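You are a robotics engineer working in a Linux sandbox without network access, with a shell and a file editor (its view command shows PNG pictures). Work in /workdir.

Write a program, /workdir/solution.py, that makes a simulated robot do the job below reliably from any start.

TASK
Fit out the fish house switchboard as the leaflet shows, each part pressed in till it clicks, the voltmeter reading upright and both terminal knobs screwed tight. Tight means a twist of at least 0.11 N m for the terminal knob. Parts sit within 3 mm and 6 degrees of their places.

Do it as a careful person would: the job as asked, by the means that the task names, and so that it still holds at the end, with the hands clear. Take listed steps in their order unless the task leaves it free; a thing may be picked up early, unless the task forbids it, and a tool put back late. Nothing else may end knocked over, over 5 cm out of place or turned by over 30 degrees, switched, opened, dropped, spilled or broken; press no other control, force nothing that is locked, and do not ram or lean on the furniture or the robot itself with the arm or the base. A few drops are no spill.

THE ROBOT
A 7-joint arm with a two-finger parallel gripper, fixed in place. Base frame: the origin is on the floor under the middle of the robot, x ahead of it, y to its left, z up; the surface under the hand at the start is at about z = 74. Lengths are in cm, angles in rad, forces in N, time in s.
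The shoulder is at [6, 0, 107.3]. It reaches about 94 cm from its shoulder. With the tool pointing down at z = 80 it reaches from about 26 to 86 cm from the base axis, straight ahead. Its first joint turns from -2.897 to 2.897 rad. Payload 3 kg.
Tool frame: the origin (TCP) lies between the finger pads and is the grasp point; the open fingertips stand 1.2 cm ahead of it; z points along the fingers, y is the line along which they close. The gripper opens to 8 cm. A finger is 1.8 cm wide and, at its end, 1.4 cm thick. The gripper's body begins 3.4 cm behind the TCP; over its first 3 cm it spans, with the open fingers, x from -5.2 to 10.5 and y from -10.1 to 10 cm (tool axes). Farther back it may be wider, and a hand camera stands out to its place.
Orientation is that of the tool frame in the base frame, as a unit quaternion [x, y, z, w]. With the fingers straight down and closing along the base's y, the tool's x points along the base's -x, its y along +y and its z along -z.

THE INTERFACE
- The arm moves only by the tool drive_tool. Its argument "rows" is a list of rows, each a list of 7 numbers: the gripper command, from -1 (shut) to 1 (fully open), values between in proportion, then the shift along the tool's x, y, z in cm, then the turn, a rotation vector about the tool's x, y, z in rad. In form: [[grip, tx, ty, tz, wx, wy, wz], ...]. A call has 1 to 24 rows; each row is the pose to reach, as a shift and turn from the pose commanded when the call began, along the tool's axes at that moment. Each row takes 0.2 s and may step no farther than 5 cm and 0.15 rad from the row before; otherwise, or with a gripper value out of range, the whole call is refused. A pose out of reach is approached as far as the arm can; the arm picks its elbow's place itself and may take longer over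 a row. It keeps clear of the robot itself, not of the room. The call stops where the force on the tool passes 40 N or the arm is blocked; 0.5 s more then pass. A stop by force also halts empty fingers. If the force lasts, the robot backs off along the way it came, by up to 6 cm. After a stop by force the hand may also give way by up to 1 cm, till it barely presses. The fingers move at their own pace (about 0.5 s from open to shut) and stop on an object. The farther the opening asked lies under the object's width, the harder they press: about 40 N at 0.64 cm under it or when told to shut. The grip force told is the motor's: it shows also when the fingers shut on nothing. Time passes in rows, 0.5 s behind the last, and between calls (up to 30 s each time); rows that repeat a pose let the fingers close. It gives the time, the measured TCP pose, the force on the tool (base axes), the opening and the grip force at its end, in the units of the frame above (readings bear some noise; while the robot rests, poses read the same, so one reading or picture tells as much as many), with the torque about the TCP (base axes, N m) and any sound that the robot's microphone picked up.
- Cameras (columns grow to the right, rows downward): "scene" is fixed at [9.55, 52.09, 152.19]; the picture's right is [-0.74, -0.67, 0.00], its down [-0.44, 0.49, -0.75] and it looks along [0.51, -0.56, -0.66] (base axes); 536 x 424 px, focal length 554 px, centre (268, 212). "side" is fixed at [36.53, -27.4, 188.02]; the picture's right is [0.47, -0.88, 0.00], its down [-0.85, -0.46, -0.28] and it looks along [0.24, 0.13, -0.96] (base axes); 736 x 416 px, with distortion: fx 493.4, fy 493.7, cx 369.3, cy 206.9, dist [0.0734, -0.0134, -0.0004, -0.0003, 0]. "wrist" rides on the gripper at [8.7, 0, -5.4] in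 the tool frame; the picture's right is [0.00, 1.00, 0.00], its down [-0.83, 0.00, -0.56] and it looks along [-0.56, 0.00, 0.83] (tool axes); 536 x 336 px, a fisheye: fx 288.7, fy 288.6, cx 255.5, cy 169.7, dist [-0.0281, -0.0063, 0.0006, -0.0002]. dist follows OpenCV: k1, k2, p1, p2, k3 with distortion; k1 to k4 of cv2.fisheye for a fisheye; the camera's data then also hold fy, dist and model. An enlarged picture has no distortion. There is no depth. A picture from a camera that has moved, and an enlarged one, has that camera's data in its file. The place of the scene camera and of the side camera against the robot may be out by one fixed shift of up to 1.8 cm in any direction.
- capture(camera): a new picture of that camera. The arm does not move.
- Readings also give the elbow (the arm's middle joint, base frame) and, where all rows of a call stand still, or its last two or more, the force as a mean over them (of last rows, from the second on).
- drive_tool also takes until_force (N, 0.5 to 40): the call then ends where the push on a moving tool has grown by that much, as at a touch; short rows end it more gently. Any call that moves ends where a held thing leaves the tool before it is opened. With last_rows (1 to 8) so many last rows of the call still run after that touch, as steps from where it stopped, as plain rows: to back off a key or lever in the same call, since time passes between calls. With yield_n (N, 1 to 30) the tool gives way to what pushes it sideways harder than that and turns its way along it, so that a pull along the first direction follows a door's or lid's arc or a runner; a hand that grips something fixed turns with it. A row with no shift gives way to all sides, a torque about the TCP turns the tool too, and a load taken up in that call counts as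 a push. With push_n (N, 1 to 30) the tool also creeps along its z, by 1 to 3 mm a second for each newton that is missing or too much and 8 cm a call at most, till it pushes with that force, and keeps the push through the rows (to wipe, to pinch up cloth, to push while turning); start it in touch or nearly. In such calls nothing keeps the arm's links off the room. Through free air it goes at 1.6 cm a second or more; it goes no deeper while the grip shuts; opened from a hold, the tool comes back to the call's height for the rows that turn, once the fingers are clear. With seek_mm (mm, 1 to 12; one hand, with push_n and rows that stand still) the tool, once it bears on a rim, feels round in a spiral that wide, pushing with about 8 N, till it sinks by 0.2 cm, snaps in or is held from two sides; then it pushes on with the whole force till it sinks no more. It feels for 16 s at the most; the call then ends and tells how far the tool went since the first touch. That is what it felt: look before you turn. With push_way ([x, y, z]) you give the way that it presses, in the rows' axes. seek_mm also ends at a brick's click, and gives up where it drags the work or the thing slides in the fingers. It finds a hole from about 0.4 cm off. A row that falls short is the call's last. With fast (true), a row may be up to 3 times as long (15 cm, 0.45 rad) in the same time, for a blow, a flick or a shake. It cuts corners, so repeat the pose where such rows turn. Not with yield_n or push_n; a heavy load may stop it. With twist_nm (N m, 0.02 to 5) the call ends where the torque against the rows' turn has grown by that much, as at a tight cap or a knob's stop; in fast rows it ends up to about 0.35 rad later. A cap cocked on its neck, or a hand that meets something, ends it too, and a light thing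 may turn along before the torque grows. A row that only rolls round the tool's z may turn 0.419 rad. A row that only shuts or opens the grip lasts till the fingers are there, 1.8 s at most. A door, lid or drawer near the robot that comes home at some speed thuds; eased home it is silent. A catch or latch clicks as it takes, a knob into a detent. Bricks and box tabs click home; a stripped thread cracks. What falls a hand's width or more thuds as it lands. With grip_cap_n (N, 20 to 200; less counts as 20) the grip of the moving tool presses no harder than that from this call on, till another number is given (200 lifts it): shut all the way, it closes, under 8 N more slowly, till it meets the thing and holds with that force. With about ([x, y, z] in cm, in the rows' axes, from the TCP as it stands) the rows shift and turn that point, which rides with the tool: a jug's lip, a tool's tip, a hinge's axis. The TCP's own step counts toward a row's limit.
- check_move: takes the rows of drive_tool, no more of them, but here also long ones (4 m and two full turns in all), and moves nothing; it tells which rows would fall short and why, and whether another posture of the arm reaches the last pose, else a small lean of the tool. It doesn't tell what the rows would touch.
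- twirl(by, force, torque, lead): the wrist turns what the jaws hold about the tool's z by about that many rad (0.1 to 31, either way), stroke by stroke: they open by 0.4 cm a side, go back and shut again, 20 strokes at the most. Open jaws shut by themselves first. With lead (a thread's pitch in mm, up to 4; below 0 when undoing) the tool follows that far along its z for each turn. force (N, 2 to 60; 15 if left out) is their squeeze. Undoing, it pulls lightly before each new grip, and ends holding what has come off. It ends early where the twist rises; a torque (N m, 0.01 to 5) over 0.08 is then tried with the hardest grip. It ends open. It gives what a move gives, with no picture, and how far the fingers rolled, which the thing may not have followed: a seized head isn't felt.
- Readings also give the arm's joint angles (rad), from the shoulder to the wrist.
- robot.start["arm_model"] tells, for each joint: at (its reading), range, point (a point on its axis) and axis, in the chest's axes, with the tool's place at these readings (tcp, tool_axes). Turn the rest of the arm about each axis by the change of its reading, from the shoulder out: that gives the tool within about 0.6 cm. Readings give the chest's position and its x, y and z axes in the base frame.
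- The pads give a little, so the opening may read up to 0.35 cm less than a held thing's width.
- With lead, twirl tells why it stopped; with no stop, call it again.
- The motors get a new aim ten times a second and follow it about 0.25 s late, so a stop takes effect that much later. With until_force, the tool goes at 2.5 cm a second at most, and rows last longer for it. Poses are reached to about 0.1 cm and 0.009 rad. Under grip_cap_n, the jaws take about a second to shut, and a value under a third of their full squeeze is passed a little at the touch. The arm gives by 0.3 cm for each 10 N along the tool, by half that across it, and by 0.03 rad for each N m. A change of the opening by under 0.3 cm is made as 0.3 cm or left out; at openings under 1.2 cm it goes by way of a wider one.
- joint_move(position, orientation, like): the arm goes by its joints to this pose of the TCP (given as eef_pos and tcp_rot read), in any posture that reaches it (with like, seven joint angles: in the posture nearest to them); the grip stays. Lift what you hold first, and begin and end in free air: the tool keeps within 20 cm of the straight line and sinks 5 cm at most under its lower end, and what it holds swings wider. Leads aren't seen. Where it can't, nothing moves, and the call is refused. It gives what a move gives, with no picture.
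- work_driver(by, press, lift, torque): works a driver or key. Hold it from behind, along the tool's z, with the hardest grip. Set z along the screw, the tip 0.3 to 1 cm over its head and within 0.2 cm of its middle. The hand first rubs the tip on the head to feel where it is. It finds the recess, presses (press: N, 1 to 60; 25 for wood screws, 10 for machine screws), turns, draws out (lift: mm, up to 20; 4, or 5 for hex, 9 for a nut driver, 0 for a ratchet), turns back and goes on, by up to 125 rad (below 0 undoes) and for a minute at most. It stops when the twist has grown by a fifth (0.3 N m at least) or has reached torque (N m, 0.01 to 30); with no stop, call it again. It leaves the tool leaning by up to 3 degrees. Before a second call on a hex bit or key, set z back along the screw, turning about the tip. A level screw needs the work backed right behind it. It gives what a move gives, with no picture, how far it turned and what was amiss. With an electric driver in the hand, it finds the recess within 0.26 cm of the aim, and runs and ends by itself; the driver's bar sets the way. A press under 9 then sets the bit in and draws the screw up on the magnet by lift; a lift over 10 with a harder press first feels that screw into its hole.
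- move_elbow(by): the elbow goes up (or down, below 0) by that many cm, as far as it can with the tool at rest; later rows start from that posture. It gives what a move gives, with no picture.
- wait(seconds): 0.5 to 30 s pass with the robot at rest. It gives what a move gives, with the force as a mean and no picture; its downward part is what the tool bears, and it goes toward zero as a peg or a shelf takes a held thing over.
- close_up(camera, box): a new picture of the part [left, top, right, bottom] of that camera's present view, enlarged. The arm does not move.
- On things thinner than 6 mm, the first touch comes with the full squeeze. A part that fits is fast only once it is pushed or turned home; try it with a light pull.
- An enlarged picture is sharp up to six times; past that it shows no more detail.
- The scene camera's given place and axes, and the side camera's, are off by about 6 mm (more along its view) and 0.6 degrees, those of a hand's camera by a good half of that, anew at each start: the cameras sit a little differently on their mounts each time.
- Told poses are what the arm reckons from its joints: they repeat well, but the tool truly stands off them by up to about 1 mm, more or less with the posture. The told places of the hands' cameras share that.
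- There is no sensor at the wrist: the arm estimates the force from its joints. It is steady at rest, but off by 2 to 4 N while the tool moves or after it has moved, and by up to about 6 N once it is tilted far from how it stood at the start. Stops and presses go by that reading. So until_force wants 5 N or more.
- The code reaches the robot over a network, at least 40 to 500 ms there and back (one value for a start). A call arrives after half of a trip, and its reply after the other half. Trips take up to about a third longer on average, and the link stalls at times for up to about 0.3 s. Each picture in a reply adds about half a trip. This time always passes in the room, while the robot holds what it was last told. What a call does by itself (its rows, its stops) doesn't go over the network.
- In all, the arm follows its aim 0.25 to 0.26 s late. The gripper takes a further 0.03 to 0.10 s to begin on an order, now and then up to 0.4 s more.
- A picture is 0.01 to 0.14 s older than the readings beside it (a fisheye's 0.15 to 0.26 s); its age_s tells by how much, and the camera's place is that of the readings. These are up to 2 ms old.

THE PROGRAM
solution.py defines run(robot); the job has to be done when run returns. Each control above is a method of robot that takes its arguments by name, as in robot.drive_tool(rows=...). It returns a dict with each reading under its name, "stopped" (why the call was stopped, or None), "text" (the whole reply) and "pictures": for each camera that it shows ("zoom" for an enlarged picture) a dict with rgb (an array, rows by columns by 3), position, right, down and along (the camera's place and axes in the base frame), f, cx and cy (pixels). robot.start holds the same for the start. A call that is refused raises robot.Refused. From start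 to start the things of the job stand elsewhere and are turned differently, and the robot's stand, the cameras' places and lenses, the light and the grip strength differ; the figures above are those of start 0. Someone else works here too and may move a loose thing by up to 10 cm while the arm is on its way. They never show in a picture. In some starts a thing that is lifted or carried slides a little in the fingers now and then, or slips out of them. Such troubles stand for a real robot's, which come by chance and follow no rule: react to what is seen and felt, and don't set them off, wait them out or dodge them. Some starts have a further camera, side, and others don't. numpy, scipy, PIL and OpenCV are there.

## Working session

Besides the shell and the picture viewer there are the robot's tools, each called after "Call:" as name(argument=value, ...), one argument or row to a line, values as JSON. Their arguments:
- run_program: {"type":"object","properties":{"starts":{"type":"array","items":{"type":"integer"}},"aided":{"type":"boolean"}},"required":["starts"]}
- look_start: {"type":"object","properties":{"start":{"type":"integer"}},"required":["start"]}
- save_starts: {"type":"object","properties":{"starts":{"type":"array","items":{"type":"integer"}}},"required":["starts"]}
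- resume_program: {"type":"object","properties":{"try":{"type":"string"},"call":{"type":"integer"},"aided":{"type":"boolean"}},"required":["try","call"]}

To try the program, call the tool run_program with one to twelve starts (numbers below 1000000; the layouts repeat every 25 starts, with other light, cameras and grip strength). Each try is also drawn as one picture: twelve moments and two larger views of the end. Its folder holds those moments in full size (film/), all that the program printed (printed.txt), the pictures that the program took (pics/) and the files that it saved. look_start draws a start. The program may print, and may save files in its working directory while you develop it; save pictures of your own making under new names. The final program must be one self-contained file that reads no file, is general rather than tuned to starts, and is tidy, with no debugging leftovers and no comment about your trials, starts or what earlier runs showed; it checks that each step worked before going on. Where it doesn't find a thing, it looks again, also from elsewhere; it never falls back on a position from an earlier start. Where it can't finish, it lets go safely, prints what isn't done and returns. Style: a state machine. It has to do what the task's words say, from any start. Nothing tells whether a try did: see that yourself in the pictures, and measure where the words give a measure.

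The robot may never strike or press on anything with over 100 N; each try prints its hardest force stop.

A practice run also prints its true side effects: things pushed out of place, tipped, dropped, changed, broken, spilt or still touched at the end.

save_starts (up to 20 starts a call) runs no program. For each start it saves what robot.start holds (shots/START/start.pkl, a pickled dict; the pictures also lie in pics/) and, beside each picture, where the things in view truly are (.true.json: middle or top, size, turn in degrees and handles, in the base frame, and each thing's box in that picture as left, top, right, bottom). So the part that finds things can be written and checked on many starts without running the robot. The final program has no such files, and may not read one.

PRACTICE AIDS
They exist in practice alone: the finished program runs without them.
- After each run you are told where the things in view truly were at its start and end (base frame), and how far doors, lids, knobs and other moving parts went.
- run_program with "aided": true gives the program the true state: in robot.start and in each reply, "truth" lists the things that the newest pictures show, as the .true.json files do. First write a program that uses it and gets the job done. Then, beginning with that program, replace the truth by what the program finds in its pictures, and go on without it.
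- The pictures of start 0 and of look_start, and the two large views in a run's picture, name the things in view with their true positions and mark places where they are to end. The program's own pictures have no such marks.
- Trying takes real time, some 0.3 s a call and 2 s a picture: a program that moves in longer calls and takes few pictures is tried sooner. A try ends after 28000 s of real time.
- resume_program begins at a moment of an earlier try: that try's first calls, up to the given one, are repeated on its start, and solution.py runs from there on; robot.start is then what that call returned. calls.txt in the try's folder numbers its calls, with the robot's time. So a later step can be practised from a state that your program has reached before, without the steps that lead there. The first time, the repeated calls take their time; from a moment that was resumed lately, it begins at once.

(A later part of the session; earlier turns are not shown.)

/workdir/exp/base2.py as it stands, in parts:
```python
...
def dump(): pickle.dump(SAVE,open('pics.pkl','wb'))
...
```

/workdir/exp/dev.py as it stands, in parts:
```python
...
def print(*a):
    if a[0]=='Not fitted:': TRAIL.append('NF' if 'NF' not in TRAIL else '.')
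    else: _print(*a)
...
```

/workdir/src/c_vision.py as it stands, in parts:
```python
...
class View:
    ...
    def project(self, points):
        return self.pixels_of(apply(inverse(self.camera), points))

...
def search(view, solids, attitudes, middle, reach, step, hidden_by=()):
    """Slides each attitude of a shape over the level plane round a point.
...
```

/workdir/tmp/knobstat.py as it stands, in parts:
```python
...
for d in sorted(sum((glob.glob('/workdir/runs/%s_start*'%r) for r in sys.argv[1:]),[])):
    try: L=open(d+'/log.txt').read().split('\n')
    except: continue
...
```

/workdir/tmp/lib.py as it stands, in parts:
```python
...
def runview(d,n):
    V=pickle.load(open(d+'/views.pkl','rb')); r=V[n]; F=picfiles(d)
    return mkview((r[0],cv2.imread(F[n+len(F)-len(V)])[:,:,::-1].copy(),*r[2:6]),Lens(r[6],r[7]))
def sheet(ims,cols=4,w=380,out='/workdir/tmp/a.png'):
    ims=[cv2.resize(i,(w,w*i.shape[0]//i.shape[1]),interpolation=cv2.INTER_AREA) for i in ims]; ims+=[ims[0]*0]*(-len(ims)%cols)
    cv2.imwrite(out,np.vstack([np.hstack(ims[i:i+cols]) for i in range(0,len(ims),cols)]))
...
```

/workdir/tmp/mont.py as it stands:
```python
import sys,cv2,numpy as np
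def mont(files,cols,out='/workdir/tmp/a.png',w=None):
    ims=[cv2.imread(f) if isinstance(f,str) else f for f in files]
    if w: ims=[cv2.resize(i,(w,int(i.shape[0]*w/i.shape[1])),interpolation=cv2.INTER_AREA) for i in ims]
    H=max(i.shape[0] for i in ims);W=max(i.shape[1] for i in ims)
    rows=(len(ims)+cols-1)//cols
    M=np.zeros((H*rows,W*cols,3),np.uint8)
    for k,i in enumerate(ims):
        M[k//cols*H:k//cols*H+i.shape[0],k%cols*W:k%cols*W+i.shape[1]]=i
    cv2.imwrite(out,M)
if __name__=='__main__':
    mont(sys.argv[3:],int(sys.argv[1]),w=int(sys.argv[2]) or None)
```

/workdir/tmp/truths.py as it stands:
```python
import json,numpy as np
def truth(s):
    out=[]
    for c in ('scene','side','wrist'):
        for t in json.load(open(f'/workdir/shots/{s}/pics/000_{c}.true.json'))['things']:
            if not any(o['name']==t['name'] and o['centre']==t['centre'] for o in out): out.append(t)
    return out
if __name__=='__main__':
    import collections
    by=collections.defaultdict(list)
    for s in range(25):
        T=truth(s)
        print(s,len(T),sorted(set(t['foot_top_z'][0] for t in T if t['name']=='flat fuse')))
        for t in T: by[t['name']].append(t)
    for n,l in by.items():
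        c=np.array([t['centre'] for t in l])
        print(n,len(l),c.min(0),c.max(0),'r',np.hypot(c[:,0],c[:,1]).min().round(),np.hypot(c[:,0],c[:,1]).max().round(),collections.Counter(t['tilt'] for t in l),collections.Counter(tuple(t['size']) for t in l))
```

View /workdir/tmp/a.png

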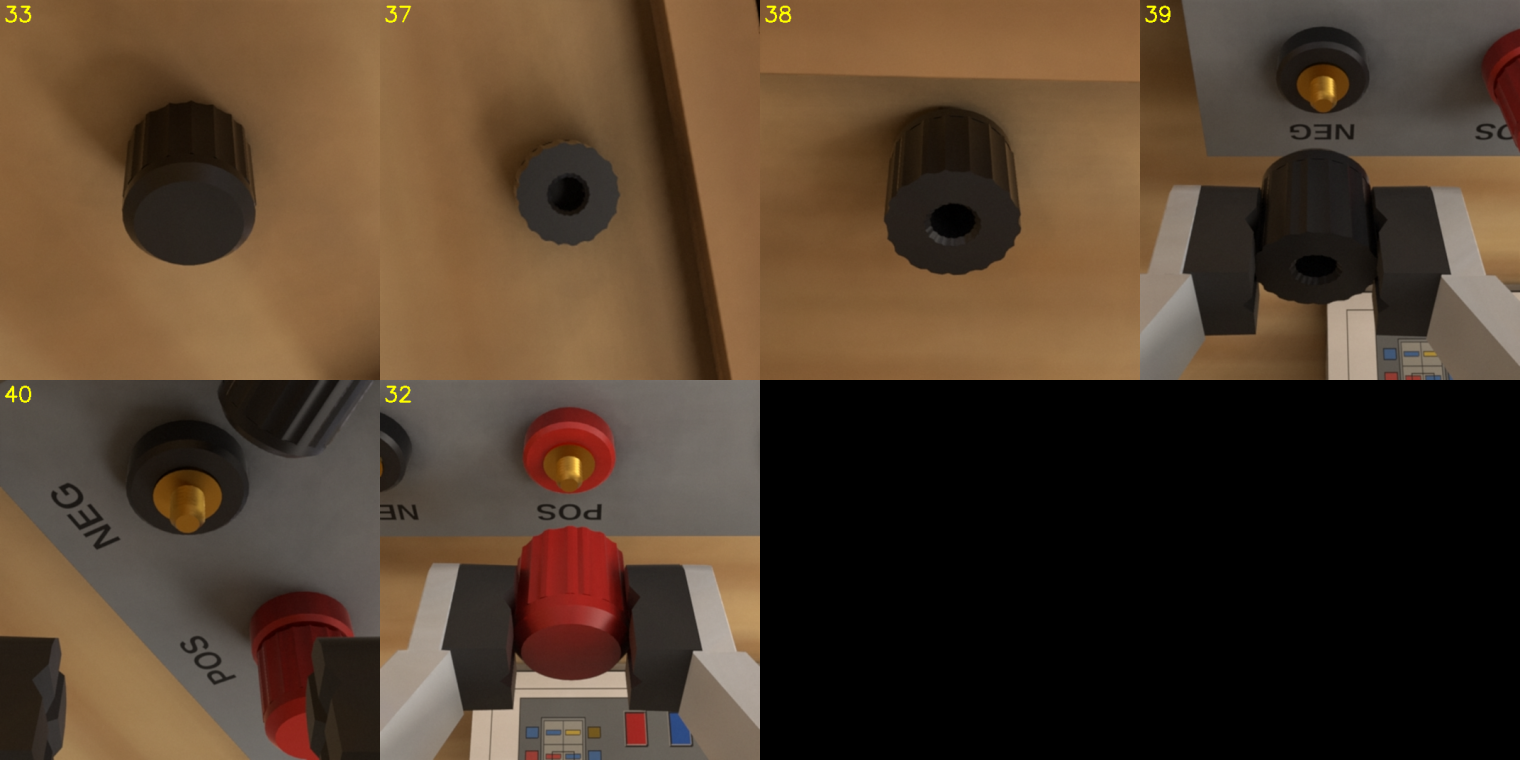

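```bash
cd /workdir; cat src/g_finding.py
```

```text
# ---------------------------------------------------------------- finding things

SURE, LEANING = 0.72, [0.3, 0.3, 0.15, 0.3, 0.3, 0.2]


def find_board(view, bench):
    """The board's pose in a wide picture, or None."""
    middle = view.on_level(view.centre - (0, 0.1 * view.f), bench + BOARD_HEIGHT)[0]
    attitudes = [pose(middle[2] * Z) @ turn(Z, yaw) for yaw in range(0, 360, 6)]
    match = best_of(search(view, [solid for solid in BOARD if solid.radius > 1], attitudes, middle, 36, 0.6))
    board, fit = refine(BOARD, [view], match.pose, on_a_level(1, 5, 0.5), 1.0, spacing=0.3)
    return board if fit.support > 0.55 and fit.length > 100 else None


def calibrate(lens, room, views, reach, height_spread):
    """Fits the camera's seating and the board's pose together, and tells how well they agree with the pictures."""
    seating, board = lens.seating, room.board
    fit = align(BOARD, views, lambda x, view: inverse(view.told @ seating @ nudge(x[:6])) @ about(board, (0, 0, 0), x[6:]),
                [0.6] * 3 + [0.012] * 3 + on_a_level(1, 3, height_spread), reach, spacing=0.25)
    lens.seating, room.board = seating @ nudge(fit.values[:6]), about(board, (0, 0, 0), fit.values[6:])
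    return fit.support


def find_leaflet(view, room):
    """The leaflet's pose behind the board, or None."""
    attitudes = [pose(room.bench * Z) @ turn(Z, heading(room.board[:3, 0]) + yaw) for yaw in range(-24, 25, 3)]
    match = best_of(search(view, LEAFLET_FOOT, attitudes, room.on_bench(0, 20), 20, 0.6,
                           hidden_by=moved(BOARD, room.board)))
    leaflet, fit = refine(LEAFLET, [view], match.pose, on_a_level(1, 3), 1.0, spacing=0.4)
    return leaflet if fit.support > 0.5 and fit.length > 25 else None


def find_rack(view, room):
    """The likeliest pose of the rack, which is told from the bench only by its slits, of which one may be hidden."""
    step, middle = 0.15, view.on_level(view.centre, room.bench + RACK_HEIGHT)[0]
    rgb, shown = view.flatten(middle, 30, step, room.fixtures())
    timber = cv2.blur(tones_of(rgb)[..., 0] * shown, (21, 21)) > 0.75
    slits = cv2.morphologyEx(np.log(rgb.sum(2) + 30), cv2.MORPH_BLACKHAT, np.ones((5, 5), np.uint8))
    slits = cv2.dilate(slits, np.ones((3, 3), np.uint8)) * timber
    best = Match(0.08, 0, None)
    for yaw in range(0, 180, 2):
        marks = apply(turn(Z, yaw), [(x + dx, y, 0) for x, y in RACK_SLOTS for dx in (-0.5, 0, 0.5)])
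        shown = np.array([np.roll(slits, -np.round(mark[1::-1] / step).astype(int), (0, 1)) for mark in marks])
        scores = np.partition(shown.reshape(len(RACK_SLOTS), 3, *slits.shape).min(1), 1, axis=0)[:2].mean(0)
        _, score, _, where = cv2.minMaxLoc(cv2.blur(scores, (3, 3)))
        if score > best.score:
            best = Match(score, 0, pose(middle + (*(np.array(where) - len(scores) // 2) * step, 0)) @ turn(Z, yaw))
    return best.pose


def foreign_pixels(view, room):
    """Which pixels look at the bench from near enough, and which of those show something else."""
    pixels = np.indices(view.shape)[::-1].reshape(2, -1).T
    spots = view.on_level(pixels, room.bench)
    near = np.linalg.norm(spots - view.eye, axis=1) < min(55, 2.2 * (view.eye[2] - room.bench))
    within = (np.abs(apply(inverse(room.board), spots)[:, :2]) < BENCH_HALF).all(1)
    looked = (near & within).reshape(view.shape) & view.open_pixels(s for s in room.fixtures() if s.paint != "timber")
    looked = ndimage.binary_erosion(looked, iterations=3)
    return looked, looked & ndimage.binary_opening(tones_of(view.colours())[..., 0] < 0.5, np.ones((3, 3)))


def blobs(view, mask, level):
    """The middle and the radius of each patch of the mask that is large enough for a part."""
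    labels, count = ndimage.label(ndimage.binary_closing(mask, iterations=2))
    found = []
    for label in range(1, count + 1):
        spots = view.on_level(np.argwhere(labels == label)[:, ::-1], level)
        middle = spots.mean(0)
        if len(spots) * (np.linalg.norm(middle - view.eye) / view.f) ** 2 > 0.4:
            found.append((middle, np.linalg.norm(spots - middle, axis=1).max()))
    return found


def in_plain_view(view, middle, radius):
    """Whether a patch is seen steeply enough, with room round it that neither the hand nor the frame cuts off."""
    ring = view.project(middle + (radius + 0.6) * np.array([X, Y, -X, -Y, 0 * X])).astype(int)
    return (angle_between(view.eye - middle, Z) < 46 and ring.min() >= 0 and ring.max() < min(view.shape)
            and ring[-1, 1] > view.centre[1] - 0.7 * view.f and view.open_pixels()[ring[:, 1], ring[:, 0]].all())


def marks_of(kind):
    """Points spread over the dark prints on a part's face."""
    marks = []
    for solid in kind.solids:
        if solid.paint in ("ink", "red print"):
            a, b, c, d = solid.points[4:]
            marks += [a + along * (d - a) + across * (b - a + along * (c - d - b + a))
                      for along in np.linspace(0.1, 0.9, 5) for across in (0.25, 0.5, 0.75)]
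    return np.array(marks)


def turned_to_marks(view, kind, guess):
    """A round part's pose, turned about its axis till its prints lie on the darkest spots."""
    marks = marks_of(kind)
    if not kind.is_round or not len(marks) or angle_between(guess[:3, 2], view.eye - guess[:3, 3]) > 70:
        return guess
    turns = [guess @ turn(Z, yaw) for yaw in range(0, kind.repeat, 2)]
    where = view.project(np.array([apply(turned, marks) for turned in turns])).astype(np.float32)
    return turns[np.log(cv2.remap(view.colours(1.5)[..., 1], where, None, cv2.INTER_LINEAR) + 8).sum(1).argmin()]


def settle(view, kind, guess, spread, reach, others):
    """A part's pose near a guess, and the share of its outline that is found there."""
    for stage in (reach, 0.1):
        guess, fit = refine(kind.solids, [view], turned_to_marks(view, kind, guess), spread, stage,
                            middle=kind.middle, spacing=kind.radius / 20, blockers=lambda _: others)
    return guess, fit.support * min(1, fit.length / (2 * kind.radius))


def rough_matches(view, kind, middle, reach, level, others):
    """The best few matches of each way in which a kind of part can rest on a level near a point."""
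    for rest in kind.rests:
        standing = abs(rest[2, 2]) > 0.9
        attitudes = [pose(level * Z) @ turn(Z, yaw) @ rest for yaw in range(0, (kind.repeat or 1) if standing else 360, 10)]
        centre = view.on_level(view.project(middle), level + 1.3 * apply(rest, kind.middle)[2])[0]
        matches = search(view, kind.solids, attitudes, centre, max(reach, 0.8 * kind.radius),
                         max(0.06, kind.radius / 25), hidden_by=others)
        scores = np.array([match.score for match in matches])
        peaks = np.flatnonzero((scores >= np.roll(scores, 1)) & (scores >= np.roll(scores, -1)))
        yield from (matches[i] for i in peaks[np.argsort(-scores[peaks])][:1 if standing and kind.is_round else 4])


def best_guess(view, guesses, spread, reach, others):
    """The part that the best of some rough matches settles into, and the share of its outline that is found."""
    best, best_merit = (None, 0.0), 0.0
    for kind, match in sorted(guesses, key=lambda guess: -guess[1].score)[:14]:
        if match.score > max(0.2, best_merit):
            found, support = settle(view, kind, match.pose, spread, reach, others)
            if support > 0.55 and match.score * support ** 2 > best_merit:
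                best, best_merit = (Part(kind, found), support), match.score * support ** 2
    return best


def recognise(view, room, middle, reach, kinds, others):
    """The part that best explains what shows near a point, or None. It may lean on one of the other solids."""
    guesses = []
    for level in room.levels_at(view, middle):
        higher = [solid for solid in others if solid.points[:, 2].max() > level + 0.7]
        areas = view.flat_tones(middle, reach + 1, 0.1, higher).sum((0, 1)) * 0.1 ** 2
        guesses += [(kind, match) for kind in kinds if areas[TONES.index(kind.colour)] > 0.25
                    for match in rough_matches(view, kind, middle, reach, level, higher)
                    if match.share > 0.4 and room.bears(Part(kind, match.pose))]
    part, support = best_guess(view, guesses, on_a_level(0.3, 10), 0.25, others)
    if support < SURE and others:
        leaning_part, better = best_guess(view, guesses, LEANING, 0.4, others)
        if better > SURE + 0.08 and Blocks(others).gaps_to(Blocks(leaning_part.hull), np.eye(4)[None])[0] < 0.2:
            return leaning_part
    return part if support >= SURE or not room.is_over_board(middle) else None


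def centred(held, kind, width):
    """A part's pose in the tool's frame, once the jaws have pushed it to their middle and squared it up."""
    if width is None:
        return held
    across = Y if kind.is_round else max((side * held[:3, axis] for axis in (0, 1) for side in (1, -1)), key=Y.__matmul__)
    middle = apply(held, kind.middle)
    squared = pose(middle) @ nudge(np.r_[0, 0, 0, np.cross(across, Y)]) @ pose(-middle) @ held
    return pose(-middle[1] * Y) @ squared


def seen_in_hand(view, kind, expected):
    """The pose of the part that the jaws hold, in the tool's frame, and the share of its outline that is found.

    Where it doesn't show as expected, it is also looked for as if it had slid down between the pads.
    """
    to_camera, down = inverse(view.camera) @ view.tool, -view.tool[2, :3] * (1, 0, 1)
    spread = [0.15, 0.05, 0.3, 0.01, 0.06, 0.1 if kind.is_round else 0.01]
    best, best_support = expected, 0.0
    for slide in np.arange(0, LONGEST_SLIDE, 0.35):
        held = pose(slide * down) @ expected
        for reach in (0.3, 0.1):
            fit = align(kind.solids, [view], lambda values, _: to_camera @ about(held, kind.middle, values), spread,
                        reach, spacing=kind.radius / 25)
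            held = about(held, kind.middle, fit.values)
        if not slide or fit.support > max(best_support + 0.15, SURE):
            best, best_support = held, fit.support
        if best_support > 0.8:
            break
    return best, best_support
```

```bash
cd /workdir; cat src/c_vision.py
```

```text
# ---------------------------------------------------------------- colours

WOOD = np.array([170.0, 128.0, 84.0])

# Clusters of colour, once the bench is balanced to WOOD: the middle and the spread of
# log(red / green), log(green / blue) and log(green).
CLUSTERS = [
    ("wood", (0.27, 0.39, 4.85), (0.04, 0.05, 0.28)),
    ("wood", (0.32, 0.44, 4.45), (0.05, 0.06, 0.25)),
    ("red", (1.25, 0.30, 3.90), (0.28, 0.16, 0.40)),
    ("orange", (0.60, 1.25, 4.65), (0.09, 0.42, 0.45)),
    ("yellow", (0.26, 1.45, 5.00), (0.07, 0.38, 0.35)),
    ("green", (-0.65, 0.72, 4.75), (0.32, 0.20, 0.50)),
    ("blue", (-0.40, -0.44, 4.55), (0.20, 0.15, 0.45)),
    ("dark", (0.10, 0.07, 3.80), (0.08, 0.08, 0.40)),
    ("dark", (0.23, 0.26, 3.60), (0.08, 0.11, 0.35)),
    ("pale", (0.07, 0.08, 5.05), (0.06, 0.07, 0.38)),
    ("pale", (0.16, 0.21, 4.95), (0.05, 0.06, 0.32)),
]
TONES = list(dict.fromkeys(name for name, _, _ in CLUSTERS))

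# How well each tone speaks for a paint, from -1 (also for all that are left out) to 1.
SHOWS = {
    "red": {"red": 1, "dark": -0.3, "orange": -0.3},
    "orange": {"orange": 1, "red": 0, "wood": -0.6},
    "yellow": {"yellow": 1, "wood": -0.6},
    "green": {"green": 1, "dark": -0.2},
    "blue": {"blue": 1, "dark": -0.3},
    "dark": {"dark": 1, "pale": -0.2, "wood": -0.7},
    "ink": {"dark": 1, "pale": -0.5, "wood": -0.2},
    "slit": {"dark": 1, "wood": 0},
    "recess": {"dark": 1, "pale": 0, "blue": 0},
    "grey": {"pale": 1, "dark": 0.5},
    "white": {"pale": 1, "dark": -0.5, "wood": -0.6},
    "clear": {"pale": 1, "dark": 0, "wood": -0.6},
    "ivory": {"pale": 1, "wood": -0.15},
    "slate": {"blue": 1, "pale": 0, "dark": 0},
    "metal": {"pale": 1, "dark": 0.2, "wood": -0.1},
    "chrome": {"pale": 0.3, "dark": 0.2, "wood": 0, "orange": -0.5},
    "brass": {"yellow": 1, "orange": 1, "wood": 0.3, "pale": 0},
    "timber": {"wood": 0},
    "bench": {tone: 0 for tone in TONES} | {"wood": 1, "pale": -1},
    "paper": {tone: 0.3 for tone in TONES} | {"pale": 1, "wood": -1},
    "any": {tone: 0 for tone in TONES},
}
SHOWS |= {colour + " print": {colour: 1, "pale": 0, "dark": 0, "wood": 0} for colour in ("red", "yellow", "blue")}
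EVIDENCE = {paint: np.array([tones.get(tone, -1) for tone in TONES], np.float32) for paint, tones in SHOWS.items()}


def tones_of(rgb):
    """Each tone's share of every pixel."""
    logs = np.log(rgb + 8.0, dtype=np.float32)
    traits = np.stack([logs[..., 0] - logs[..., 1], logs[..., 1] - logs[..., 2], logs[..., 1]], -1)
    shares = np.zeros((*rgb.shape[:-1], len(TONES)), np.float32)
    for tone, middle, spread in CLUSTERS:
        off = (((traits - np.float32(middle)) / np.float32(spread)) ** 2).sum(-1)
        shares[..., TONES.index(tone)] += (1 + off / 12) ** -7.5 / np.prod(spread)
    return shares / (shares.sum(-1, keepdims=True) + 1e-30)


def bench_balance(rgb):
    """The gains that bring the bench in this picture to WOOD."""
    pixels = rgb.reshape(-1, 3)[::7].astype(float) + 1
    warm = pixels[(pixels[:, 0] > 1.35 * pixels[:, 2]) & (pixels[:, 1] > 50)]
    return WOOD / np.median(warm if len(warm) > 100 else pixels, 0)


# ---------------------------------------------------------------- pictures

@dataclass
class Lens:
    """What is learnt about the wrist camera: how it truly sits on its mount, and its colour gains."""
    seating: np.ndarray = field(default_factory=lambda: np.eye(4))
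    gains: np.ndarray = field(default_factory=lambda: np.ones(3))


class View:
    """An enlarged wrist picture with its camera."""

    def __init__(self, picture, lens, opening):
        self.raw, self.lens, self.opening = picture["rgb"], lens, opening
        self.f, self.centre = picture["f"], np.array([picture["cx"], picture["cy"]]) - 0.5
        axes = Rotation.from_matrix(np.c_[picture["right"], picture["down"], picture["along"]]).as_matrix()
        self.told = pose(picture["position"], axes)
        self.tool = self.told @ inverse(CAMERA_MOUNT)
        self.shape = self.raw.shape[:2]

    @property
    def camera(self):
        return self.told @ self.lens.seating

    @property
    def eye(self):
        return self.camera[:3, 3]

    @cached_property
    def balanced(self):
        """The picture with the bench brought to WOOD. Overexposed red is told from the other two colours."""
        rgb = self.raw.astype(np.float32) * np.float32(self.lens.gains)
        likely = rgb[..., 1] * np.clip(rgb[..., 1] / (rgb[..., 2] + 1), 1, 1.45) ** 0.65
        rgb[..., 0] = np.maximum(rgb[..., 0], likely * (self.raw[..., 0] > 246))
        sample = rgb[::8, ::8]
        wood = tones_of(sample)[..., 0] > 0.8
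        return rgb * np.float32(np.clip(WOOD[1] / np.median(sample[wood, 1]), 0.7, 1.4) if wood.mean() > 0.25 else 1)

    def colours(self, blur=0.7):
        return cv2.GaussianBlur(self.balanced, (0, 0), blur)

    def pixels_of(self, seen):
        """Pixels of points that are given in the camera's frame."""
        return seen[..., :2] / np.maximum(seen[..., 2:], 0.5) * self.f + self.centre

    def project(self, points):
        return self.pixels_of(apply(inverse(self.camera), points))

    def on_level(self, pixels, height):
        rays = np.c_[(np.atleast_2d(pixels) - self.centre) / self.f, np.ones(len(np.atleast_2d(pixels)))]
        rays = rays @ self.camera[:3, :3].T
        return self.eye + rays * ((height - self.eye[2]) / np.minimum(rays[:, 2], -1e-3))[:, None]

    def hand(self, grown=0.1):
        return moved(fingers(self.opening, grown), self.tool)

    def shadow_of(self, solids):
        """The pixels that the solids cover."""
        mask = np.zeros(self.shape, np.uint8)
        for solid in solids:
            if not solid.is_print:
                fill(mask, self.project(solid.points), 1)
        return mask > 0

    def open_pixels(self, hidden_by=()):
        """The pixels that show neither the hand nor the given solids."""
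        mask = ~self.shadow_of(self.hand(0.4) + list(hidden_by))
        mask[max(0, int(self.centre[1] + 0.68 * self.f)):] = False
        return mask

    def flatten(self, middle, half, step, hidden_by=()):
        """The colours as they lie on the level plane round a point (rows along y), and where they show."""
        offsets = (np.arange(2 * int(half / step) + 1) - int(half / step)) * step
        points = middle + np.stack([*np.meshgrid(offsets, offsets), np.zeros((len(offsets),) * 2)], -1)
        where = self.project(points).astype(np.float32)
        blur = max(0.5, 0.35 * step * self.f / np.linalg.norm(middle - self.eye))
        rgb = cv2.remap(self.colours(blur), where, None, cv2.INTER_LINEAR)
        return rgb, cv2.remap(self.open_pixels(hidden_by).astype(np.uint8), where, None, cv2.INTER_NEAREST)

    def flat_tones(self, middle, half, step, hidden_by=()):
        rgb, shown = self.flatten(middle, half, step, hidden_by)
        return tones_of(rgb) * shown[..., None]


def fill(canvas, pixels, value):
    corners = cv2.convexHull(np.round(np.clip(pixels, -2e4, 2e4) * 8).astype(np.int32))
    cv2.fillConvexPoly(canvas, corners, value, shift=3)


def back_to_front(solids, eye):
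    """The order in which to paint solids that are stacked along their frame's z."""
    order = sorted(range(len(solids)), key=lambda i: -abs(solids[i].middle[2] - eye[2]))
    return [i for i in order if not solids[i].is_print or solids[i].normals[-1] @ eye > solids[i].offsets[-1]]


# ---------------------------------------------------------------- rough search

@dataclass
class Match:
    score: float
    share: float
    pose: np.ndarray


def search(view, solids, attitudes, middle, reach, step, hidden_by=()):
    """Slides each attitude of a shape over the level plane round a point.

    An attitude is the shape's pose with that point's x and y taken as zero. Returns the best match
    of each, scored by the colours and edges that speak for it and by their share of the whole.
    """
    corners = np.vstack([solid.points for solid in solids])
    starts = np.cumsum([0] + [len(solid.points) for solid in solids])
    under, farthest = pose((middle[0], middle[1], 0)), 3 * np.linalg.norm(corners, axis=1).max()
    flat = []
    for attitude in attitudes:
        rays = apply(under @ attitude, corners) - view.eye
        spots = view.eye + rays * ((middle[2] - view.eye[2]) / np.minimum(rays[:, 2:], -1e-3)) - middle
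        flat.append(np.clip(spots[:, :2], -farthest, farthest) / step)
    size, slide = int(np.abs(flat).max()) + 2, int(reach / step)
    rgb, shown = view.flatten(middle, (size + slide + 0.5) * step, step, hidden_by)
    tones, root = tones_of(rgb) * shown[..., None], np.sqrt(rgb + 20)
    slopes = np.linalg.norm(np.concatenate(np.gradient(root, axis=(0, 1)), 2), axis=2) / root.mean(2)
    edges = 2 * (np.minimum(slopes / 0.05, 1) - 0.35) * cv2.erode(shown, np.ones((3, 3), np.uint8))
    paints = list(dict.fromkeys(solid.paint for solid in solids))
    evidence = [np.ascontiguousarray(tones @ EVIDENCE[paint]) for paint in paints]
    matches = []
    for attitude, pixels in zip(attitudes, flat):
        stencil = np.zeros((2 * size + 1,) * 2, np.uint8)
        for i in back_to_front(solids, apply(inverse(under @ attitude), view.eye)):
            fill(stencil, pixels[starts[i]:starts[i + 1]] + size, paints.index(solids[i].paint) + 1)
        borders = cv2.morphologyEx(stencil, cv2.MORPH_GRADIENT, cv2.getStructuringElement(cv2.MORPH_CROSS, (3, 3))) > 0
        scores, whole = cv2.matchTemplate(edges, borders.astype(np.float32), cv2.TM_CCORR), borders.sum() + 1
        for k, paint in enumerate(paints):
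            mask = (stencil == k + 1).astype(np.float32)
            scores += cv2.matchTemplate(evidence[k], mask, cv2.TM_CCORR)
            whole += mask.sum() * EVIDENCE[paint].max()
        _, best, _, where = cv2.minMaxLoc(scores)
        shift = (np.array(where) - len(scores) // 2) * step
        matches.append(Match(best * step ** 2, best / whole, pose((*shift, 0)) @ under @ attitude))
    return matches


def best_of(matches):
    return max(matches, key=lambda match: match.score)


# ---------------------------------------------------------------- fine fit to edges

def outline(solids, eye, spacing, blockers=()):
    """Points on the edges that show from the eye, with outward normals and the paint inside them."""
    points, normals, owners = [], [], []
    for k, solid in enumerate(solids):
        facing = solid.normals @ eye > solid.offsets
        edges = solid.edges
        edges = edges[:len(edges) * facing[-1]] if solid.is_print else edges[facing[edges[:, 2]] != facing[edges[:, 3]]]
        first, run = solid.points[edges[:, 0]], solid.points[edges[:, 1]] - solid.points[edges[:, 0]]
        lengths = np.linalg.norm(run, axis=1)
        if lengths.sum() < spacing:
            continue
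        marks = np.arange(spacing / 2, lengths.sum(), spacing)
        edge = np.searchsorted(np.cumsum(lengths), marks)
        left = np.cumsum(lengths)[edge] - marks
        keep = np.minimum(left, lengths[edge] - left) >= solid.fillet
        edge, left = edge[keep], left[keep]
        out = unit(np.cross(run[edge], first[edge] - eye))
        out *= np.sign(((first[edge] - solid.middle) * out).sum(1))[:, None]
        corner = sum(np.abs((out * solid.normals[edges[edge, side]]).sum(1)) for side in (2, 3)) - 1
        points.append(first[edge] + run[edge] * (1 - left / lengths[edge])[:, None])
        normals.append(np.c_[out, solid.fillet * corner])
        owners.append(np.full(len(edge), k))
    if not points:
        return np.zeros((0, 3)), np.zeros((0, 3)), np.zeros(0, str)
    points, normals, owners = np.vstack(points), np.vstack(normals), np.concatenate(owners)
    normals, rounding = normals[:, :3], normals[:, 3:]
    everything = list(solids) + list(blockers)
    paints = np.array([solid.paint for solid in solids] + ["any"] * len(blockers) + ["nothing"])
    inside, _ = cast(everything, eye, unit(points - 0.015 * normals - eye))
    outside, behind = cast(everything, eye, unit(points + 0.04 * normals - eye))
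    covered = (paints[outside] == "any") & (behind < np.linalg.norm(points - eye, axis=1) + 0.5)
    keep = (inside == owners) & (paints[outside] != paints[owners]) & (paints[owners] != "any") & ~covered
    return (points - normals * rounding)[keep], normals[keep], paints[owners[keep]]


def find_edges(colours, pixels, normals, paints, reach):
    """For each point, how far along its normal the likeliest edge lies, and how clear it is (0 to 1)."""
    steps = np.arange(-reach - 3, reach + 3.5)
    line = pixels[:, None] + steps[None, :, None] * normals[:, None]
    aside = normals[:, None, ::-1] * (-1.5, 1.5)
    profile = sum(cv2.remap(colours, (line + k * aside).astype(np.float32), None, cv2.INTER_LINEAR,
                            borderMode=cv2.BORDER_REPLICATE) for k in (-1, 0, 1)) / 3
    root = np.sqrt(profile + 20)
    slope = np.linalg.norm(root[:, 2:] - root[:, :-2], axis=2) / root[:, 1:-1].mean(2)
    fits = (tones_of(profile) * np.array([EVIDENCE[paint] for paint in paints])[:, None]).sum(2)
    drop = np.clip(fits[:, :-6] - fits[:, 6:], -0.2, 1)
    before, here, after = slope[:, 1:-3], slope[:, 2:-2], slope[:, 3:-1]
    steps = steps[3:-3]
    merit = np.minimum(here, 0.5) * (0.3 + drop) * np.exp(-0.5 * (steps / reach) ** 2)
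    merit *= (here >= before) & (here >= after)
    rows, k = np.arange(len(pixels)), merit.argmax(1)
    a, b, c = before[rows, k], here[rows, k], after[rows, k]
    offsets = steps[k] + np.clip(0.5 * (a - c) / np.minimum(a - 2 * b + c, -1e-6), -0.5, 0.5)
    return offsets, np.clip((b - 0.015) / 0.06, 0, 1) * (merit[rows, k] > 0)


@dataclass
class Fit:
    values: np.ndarray
    support: float
    length: float
    doubt: np.ndarray


def align(solids, views, place, spread, reach, spacing=0.1, blockers=lambda view: ()):
    """Lays a shape's edges on those of the pictures.

    place(values, view) gives the shape's pose in a view's camera; the values start at zero and are
    expected to stay within their spread. The fit tells what share of the outline found an edge, how
    long that outline is and how uncertain each value remains.
    """
    spread = np.asarray(spread, float)
    values = np.zeros(len(spread))
    pictures = [view.colours() for view in views]
    in_front = [moved(view.hand() + list(blockers(view)), inverse(view.camera)) for view in views]
    support, length, doubt = 0.0, 0.0, spread
    for stage in np.geomspace(reach, 0.04, 3 + int(np.log2(reach / 0.04))):
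        slopes, misses, weights, grains = [], [], [], []
        for view, colours, front in zip(views, pictures, in_front):
            seen = place(values, view)
            points, normals, paints = outline(solids, inverse(seen)[:3, 3], spacing, moved(front, inverse(seen)))
            ahead = apply(seen, points)
            pixels = view.pixels_of(ahead)
            shown = ((pixels > 3) & (pixels < np.array(view.shape[::-1]) - 4)).all(1) & (ahead[:, 2] > 2)
            shown &= ahead[:, 1] < 0.7 * ahead[:, 2]
            if shown.sum() < 3:
                continue
            points, normals, paints, pixels = points[shown], normals[shown], paints[shown], pixels[shown]
            normals = unit(view.pixels_of(apply(seen, points + 0.01 * normals)) - pixels)
            grain = np.median(ahead[shown, 2]) / view.f
            offsets, clearness = find_edges(colours, pixels, normals, paints, max(2, round(stage / grain)))
            shifts = [view.pixels_of(apply(place(values + 1e-5 * one, view), points)) - pixels
                      for one in np.eye(len(values))]
            slopes.append((np.array(shifts) * normals).sum(2).T * grain / 1e-5)
            misses.append(offsets * grain)
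            weights.append(clearness)
            grains.append(np.full(len(offsets), max(0.6 * grain, 0.012)))
        if not slopes:
            return Fit(values, 0.0, 0.0, spread)
        slopes, misses, weights, grains = (np.concatenate(part) for part in (slopes, misses, weights, grains))
        change = np.zeros(len(values))
        for _ in range(6):
            trust = weights * spacing / (2 * grains) ** 2
            trust = trust / (1 + ((misses - slopes @ change) / np.maximum(grains, stage / 3)) ** 2)
            normal = slopes.T @ (slopes * trust[:, None]) + np.diag(spread ** -2)
            change = np.linalg.solve(normal, slopes.T @ (trust * misses) - values / spread ** 2)
        values = values + change
        support = np.mean(weights * (np.abs(misses - slopes @ change) < 2.5 * grains))
        length, doubt = len(misses) * spacing, np.sqrt(np.diag(np.linalg.inv(normal)))
    return Fit(values, support, length, doubt)


def about(guess, middle, values):
    """The guess, shifted and turned about a point of it along the base's axes."""
    pivot = pose(apply(guess, middle))
    return pivot @ nudge(values) @ inverse(pivot) @ guess


def refine(solids, views, guess, spread, reach, middle=(0, 0, 0), **options):
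    """The pose near the guess that fits the pictures best, and the fit."""
    fit = align(solids, views, lambda values, view: inverse(view.camera) @ about(guess, middle, values),
                spread, reach, **options)
    return about(guess, middle, fit.values), fit


def on_a_level(shift, degrees, height=0.03):
    """The spread of a pose that is free only to slide and turn on what it rests on."""
    return [shift, shift, height, 0.002, 0.002, np.radians(degrees)]
```

```bash
cd /workdir
cat tmp/lib.py; cat src/f_room.py
```

```text
import pickle,sys,glob,time,json
sys.path.insert(0,'/workdir/tmp')
from mont import mont
from truths import truth
for f in sorted(glob.glob('/workdir/src/*.py')): exec(compile(open(f).read(),f,'exec'))
np.set_printoptions(precision=2,suppress=True,linewidth=200)
PAL={'wood':(90,130,170),'red':(0,0,255),'orange':(0,128,255),'yellow':(0,255,255),'green':(0,200,0),'blue':(255,0,0),'dark':(0,0,0),'pale':(255,255,255)}
def toneimg(t): return (t@np.array([PAL[k] for k in TONES])).astype(np.uint8)
def draw(view,solids,T,im=None,col=(0,255,0),sp=0.1):
    im=view.raw[:,:,::-1].copy() if im is None else im
    P,_,_=outline(solids,apply(inverse(T),view.eye),sp)
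    for q in view.project(apply(T,P)):
        if np.abs(q).max()<2000: cv2.circle(im,tuple((q*16).astype(int)),8,col,-1,cv2.LINE_AA,4)
    return im
def mkview(rec,lens):
    name,raw,f,centre,told,opening=rec[:6]
    v=View(dict(rgb=raw,f=f,cx=centre[0]+.5,cy=centre[1]+.5,right=told[:3,0],down=told[:3,1],along=told[:3,2],position=told[:3,3]),lens,opening); v.name=name; return v
def load(path):
    D=pickle.load(open(path,'rb')); L=Lens(D['seating'],D['gains']); D['lens']=L; D['V']=[mkview(r,L) for r in D['views']]; return D
def loadrun(d,name='survey.pkl'):
    D=pickle.load(open(f'{d}/{name}','rb')); L=Lens(D['seating'],D['gains']); D['lens']=L
    files=sorted(glob.glob(f'{d}/pics/*zoom*.png'),key=lambda f:int(f.split('/')[-1].split('_')[0])); assert len(files)==len(D['views']),(len(files),len(D['views']))
    D['V']=[mkview((r[0],cv2.imread(f)[:,:,::-1].copy(),*r[2:]),L) for r,f in zip(D['views'],files)]
    D['room']=Room(D['board'],D['leaflet'],D['rack']); return D
class Rb: Refused=Exception
def state(path):
    class U(pickle.Unpickler):
        def persistent_load(s,p): return KINDS[p[1]] if p[0]=='kind' else None if p[0]=='robot' else globals()[p[1]]
    j=U(open(path,'rb')).load()[0]
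    if j.planner: j.planner.__dict__.setdefault('tried',[])
    return j
def state_at(d,call,kind='choose'):
    return state([f for f in sorted(glob.glob(d+'/st_*'+kind+'.pkl')) if int(f.split('st_')[-1][:4])<=call][-1])
def picfiles(d): return sorted(glob.glob(f'{d}/pics/*zoom*.png'),key=lambda f:int(f.split('/')[-1].split('_')[0]))
def runview(d,n):
    V=pickle.load(open(d+'/views.pkl','rb')); r=V[n]; F=picfiles(d)
    return mkview((r[0],cv2.imread(F[n+len(F)-len(V)])[:,:,::-1].copy(),*r[2:6]),Lens(r[6],r[7]))
def sheet(ims,cols=4,w=380,out='/workdir/tmp/a.png'):
    ims=[cv2.resize(i,(w,w*i.shape[0]//i.shape[1]),interpolation=cv2.INTER_AREA) for i in ims]; ims+=[ims[0]*0]*(-len(ims)%cols)
    cv2.imwrite(out,np.vstack([np.hstack(ims[i:i+cols]) for i in range(0,len(ims),cols)]))
def rundir(a): return sorted(glob.glob('/workdir/runs/*'+a))[-1] if '_' in a else sorted(glob.glob('/workdir/runs/*_start'+a))[-1]
# ---------------------------------------------------------------- the room

@dataclass(eq=False)
class Part:
    kind: Kind
    pose: np.ndarray

    @property
    def middle(self):
        return apply(self.pose, self.kind.middle)

    @property
    def slant(self):
        return angle_between(self.pose[:3, 2], Z)

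    @property
    def floor(self):
        return apply(self.pose, self.kind.points)[:, 2].min()

    @property
    def is_at_rest(self):
        return any(abs(self.slant - angle_between(rest[:3, 2], Z)) < 4 for rest in self.kind.rests)

    @property
    def hull(self):
        return moved(self.kind.hull, self.pose)

    @property
    def solids(self):
        return moved(self.kind.solids, self.pose)


@dataclass
class Room:
    """What is known of the bench and of all that is on it."""
    board: np.ndarray
    leaflet: np.ndarray = None
    rack: np.ndarray = None
    loose: list = field(default_factory=list)
    fitted: list = field(default_factory=list)

    @property
    def bench(self):
        return self.board[2, 3] - BOARD_HEIGHT

    def on_bench(self, x, y, height=0.0):
        return np.array([*apply(self.board, (x, y, 0))[:2], self.bench + height])

    def is_over_board(self, point):
        x, y, z = apply(inverse(self.board), point)
        return abs(x) < BOARD_SIZE[0] / 2 and abs(y) < BOARD_SIZE[1] / 2 and z > -0.5

    def is_in_slot(self, part):
        slots = [] if self.rack is None else apply(self.rack, [(*slot, 0) for slot in RACK_SLOTS])
        return (part.kind.family == "fuse" and part.slant < 25
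                and any(np.linalg.norm(slot - part.pose[:3, 3]) < 0.5 for slot in slots))

    def bears(self, part):
        """Whether the part would rest on what is under it."""
        drop = cast(self.fixtures(), part.middle + 50 * Z, -Z[None])[1][0] - 50
        under = max(self.bench, part.middle[2] - drop)
        return abs(part.floor - under) < 0.4 or self.is_in_slot(part)

    def levels_at(self, view, point):
        """The heights on which a thing may rest that shows at this point."""
        if self.is_over_board(point):
            return [self.board[2, 3]]
        rack_top = self.bench + RACK_HEIGHT
        over = view.on_level(view.project(point), rack_top)
        near_rack = self.rack is not None and (np.abs(apply(inverse(self.rack), over)) < np.add(RACK_SIZE, 3)[[0, 1, 1]] / 2).all()
        return [self.bench] + [rack_top, rack_top - FUSES["red"].depth] * bool(near_rack)

    def fixtures(self):
        """All that stays where it is. Till the leaflet is found, it is taken to stand right behind the board."""
        guesses = [self.board @ pose((x, 12, -BOARD_HEIGHT)) for x in (-12, 12)]
        solids = moved(BOARD, self.board)
        for leaflet in guesses if self.leaflet is None else [self.leaflet]:
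            solids += moved(LEAFLET + EASEL, leaflet)
        solids += [] if self.rack is None else moved(RACK, self.rack)
        return solids + [solid for part in self.fitted for solid in part.hull]

    def obstacles(self, without=()):
        loose = [solid for part in self.loose if part not in without for solid in part.hull]
        return Blocks(self.fixtures() + moved(WALLS, self.board) + loose)

    def holes(self):
        """The air over the half of the board that has holes in it, into which a small part could fall."""
        return Blocks([box((COLUMNS[1], 0), (17, 18), 0, 40, "any").moved(self.board)])


# ---------------------------------------------------------------- ways through the room

BODY_BLOCKS, FINGER_BLOCKS = Blocks(HAND_BODY, 0.1), Blocks(fingers(0))
ROLL_SPARE, OVER_PARTS = 0.16, 5.2
LIFTS, BULGES = (0, 2, 4, 7, 11, 16, 23), (0, 6, -6, 12, -12, 20, -20, 30, -30)


class Pilot:
    """Finds poses and paths in which the arm keeps clear of the room."""

    def __init__(self, hand, room):
        self.hand, self.arm, self.room = hand, hand.arm, room

    def hand_gaps(self, tools, openings, world):
        boxes = np.tile(FINGER_BLOCKS.poses, (len(tools), 1, 1, 1))
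        boxes[:, :, 1, 3] += np.sign(boxes[:, :, 1, 3]) * np.reshape(openings, (-1, 1)) / 2
        return np.min([world.gaps(tools[:, None] @ boxes, FINGER_BLOCKS.halves), world.gaps_to(BODY_BLOCKS, tools),
                       BODY_BLOCKS.lowest(tools) - self.room.bench + 0.2], 0)

    def links_clear(self, joints, world):
        links, halves = self.arm.links(joints)
        lowest = links[:, 0, 2, 3] - np.abs(links[:, 0, 2, :3]) @ halves[0]
        return (world.gaps(links, halves) > 0.8) & (lowest > self.room.bench + 0.5)

    def arm_fits(self, tools, world):
        """Whether the arm reaches each pose, with some play left in its wrist and its links clear of the room."""
        joints, reached = self.arm.solve(tools)
        reached &= (joints[:, 6] > self.arm.low[6] + ROLL_SPARE) & (joints[:, 6] < self.arm.high[6] - ROLL_SPARE)
        reached &= (joints[:, 5] > WRIST_BEND + 0.04) & (np.abs(joints[:, 4]) < WRIST_SWIVEL - 0.1)
        return reached & self.links_clear(joints, world)

    def hover(self, tools, load=None):
        """The poses right over these in which the hand and its load pass over any loose part."""
        lowest = np.min([blocks.lowest(tools) for blocks in (FINGER_BLOCKS, BODY_BLOCKS, load) if blocks], 0)
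        return poses_from(tools[:, :3, 3] + np.outer(np.maximum(self.room.bench + OVER_PARTS - lowest, 2.5), Z),
                          tools[:, :3, :3])

    def ways_to(self, goal):
        """Lists of stops, each a pose with its joint angles, the shortest list first.

        The first stop lies right over the hand and the last right over the goal. One more may bow the way to a side.
        """
        arm, start = self.arm, self.hand.aim
        tops = min(start[2, 3], goal[2, 3]) + np.array(LIFTS)
        ups, overs = (np.array([raised(end, max(0, top - end[2, 3])) for top in tops]) for end in (start, goal))
        (firsts, _), (lasts, reached) = arm.solve(ups, self.hand.joints), arm.solve(overs)
        means, aside = (firsts + lasts) / 2, unit(np.cross(Z, (goal - start)[:3, 3]))
        ways = [(LIFTS[i], [(ups[i], firsts[i]), (overs[i], lasts[i])]) for i in np.flatnonzero(reached)]
        halfway = (ups[:, :3, 3] + overs[:, :3, 3]) / 2
        middles = np.concatenate([poses_from(halfway + bulge * aside, arm.forward(means)[0][:, :3, :3]) for bulge in BULGES])
        between, passed = arm.solve(middles, np.tile(means, (len(BULGES), 1)))
        for k in np.flatnonzero(passed & np.tile(reached, len(BULGES))):
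            bulge, i = BULGES[k // len(LIFTS)], k % len(LIFTS)
            ways.append((LIFTS[i] + 5 + 0.3 * abs(bulge),
                         [(ups[i], firsts[i]), (middles[k], between[k]), (overs[i], lasts[i])]))
        return [stops for _, stops in sorted(ways, key=lambda way: way[0])]

    def keeps_near_line(self, stops):
        """Whether each swing stays as near to the straight line as the robot asks for."""
        for (start, first), (end, last) in zip(stops, stops[1:]):
            places = self.arm.forward(np.linspace(first, last, 9))[0][:, :3, 3]
            if (np.linalg.norm(places - np.linspace(start[:3, 3], end[:3, 3], 9), axis=1).max() > 16
                    or places[:, 2].min() < min(start[2, 3], end[2, 3]) - 4):
                return False
        return True

    def route(self, goal, world, load=None, shunned=None):
        """The stops on a short clear way to the goal, or None. The load also keeps out of the shunned blocks."""
        ways, opening = self.ways_to(goal), max(self.hand.opening, self.hand.asked)
        at_ends = self.hand_gaps(np.array([self.hand.aim, goal]), opening, world).min()
        for margin in (1.2, np.clip(at_ends - 0.1, 0.05, 0.4)):
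            for stops in ways:
                joints = self.arm.sweep([angles for _, angles in stops])
                tools = self.arm.forward(joints)[0]
                lowest = min(blocks.lowest(tools).min() for blocks in (FINGER_BLOCKS, BODY_BLOCKS, load) if blocks)
                if lowest < self.room.bench + OVER_PARTS - 0.7:
                    continue
                gaps = self.hand_gaps(tools, opening, world)
                if load:
                    gaps = np.minimum(gaps, world.gaps_to(load, tools))
                if load and shunned and margin > 1:
                    gaps = np.minimum(gaps, shunned.gaps_to(load, tools) + margin)
                if gaps.min() >= margin and self.links_clear(joints, world).all() and self.keeps_near_line(stops):
                    return stops
        return None

    def efforts(self, tools, start=None):
        """How much of a journey it is to each pose, roughly in seconds."""
        start = self.hand.aim if start is None else start
        return (np.abs(self.arm.roll_for(tools) - self.arm.roll_for(start[None])) * 1.5
                + np.arccos(np.clip(tools[:, :3, 2] @ start[:3, 2], -1, 1))
                + np.linalg.norm(tools[:, :3, 3] - start[:3, 3], axis=1) / 22)

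    def viewpoints(self, target, distance, facing=None, tilts=(0, 24, 45)):
        """Poses from which the camera looks down on a point, the handiest first."""
        tools, costs = [], []
        for side, tilt in itertools.product(range(0, 360, 30), tilts):
            tool = leaning((0, 0, 0), side + heading(target - self.arm.shoulder), tilt)
            camera = tool @ CAMERA_MOUNT @ turn(X, 10)
            eye = target - distance * camera[:3, 2]
            blocked = cast(self.room.fixtures(), eye, camera[None, :3, 2])[1][0] < distance - 2
            tools.append(pose(eye - camera[:3, 3]) @ tool)
            costs.append(abs(tilt - 24) / 15 + 20 * blocked + (0 if facing is None else abs(wrapped(side - facing)) / 3))
        tools, world = np.array(tools), self.room.obstacles()
        good = (self.hand_gaps(tools, FULL_OPENING, world) > 2) & self.arm_fits(tools, world)
        order = np.argsort(costs + self.efforts(tools))
        return list(tools[order[good[order]]])
```

```bash
cd /workdir/tmp; cat > knobviews.py <<'E'
from lib import *
import re
# all close views of knobs (look_again / recognise), with a contact sheet
out=[]
for d in sorted(glob.glob('/workdir/runs/036_start*')+glob.glob('/workdir/runs/035_start26')):
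    L=open(d+'/log.txt').read().split('\n'); v=None
    for l in L:
        m=re.search(r'c(\d+) look v(\d+)',l)
        if m: c,v=int(m[1]),int(m[2])
        m=re.search(r'(look_again|recognise).*-> (\w+ knob) \[(.*?)\] sl(\d+) y(-?\d+)',l)
        if m and c>45: 
            if out and out[-1][:2]==(d,v): out.pop()
            out.append((d,v,c,m[2],np.array(m[3].split(),float),int(m[4]),int(m[5])))
print(len(out)); pickle.dump(out,open('knobviews.pkl','wb'))
ims=[]
for i,(d,v,c,k,p,sl,y) in enumerate(out):
    V=runview(d,v); q=V.project(p); r=1.7*V.f/np.linalg.norm(p-V.eye)
    im=cv2.warpAffine(V.raw[:,:,::-1].copy(),np.array([[60/r,0,60-q[0]*60/r],[0,60/r,60-q[1]*60/r]]),(120,120))
    im=(255*(im/255)**0.7).astype(np.uint8)
    cv2.putText(im,'%d:%d'%(i,sl),(2,12),0,0.45,(0,255,255),1); ims.append(im)
sheet(ims,13,120)
E
python knobviews.py
```

```text
133
```

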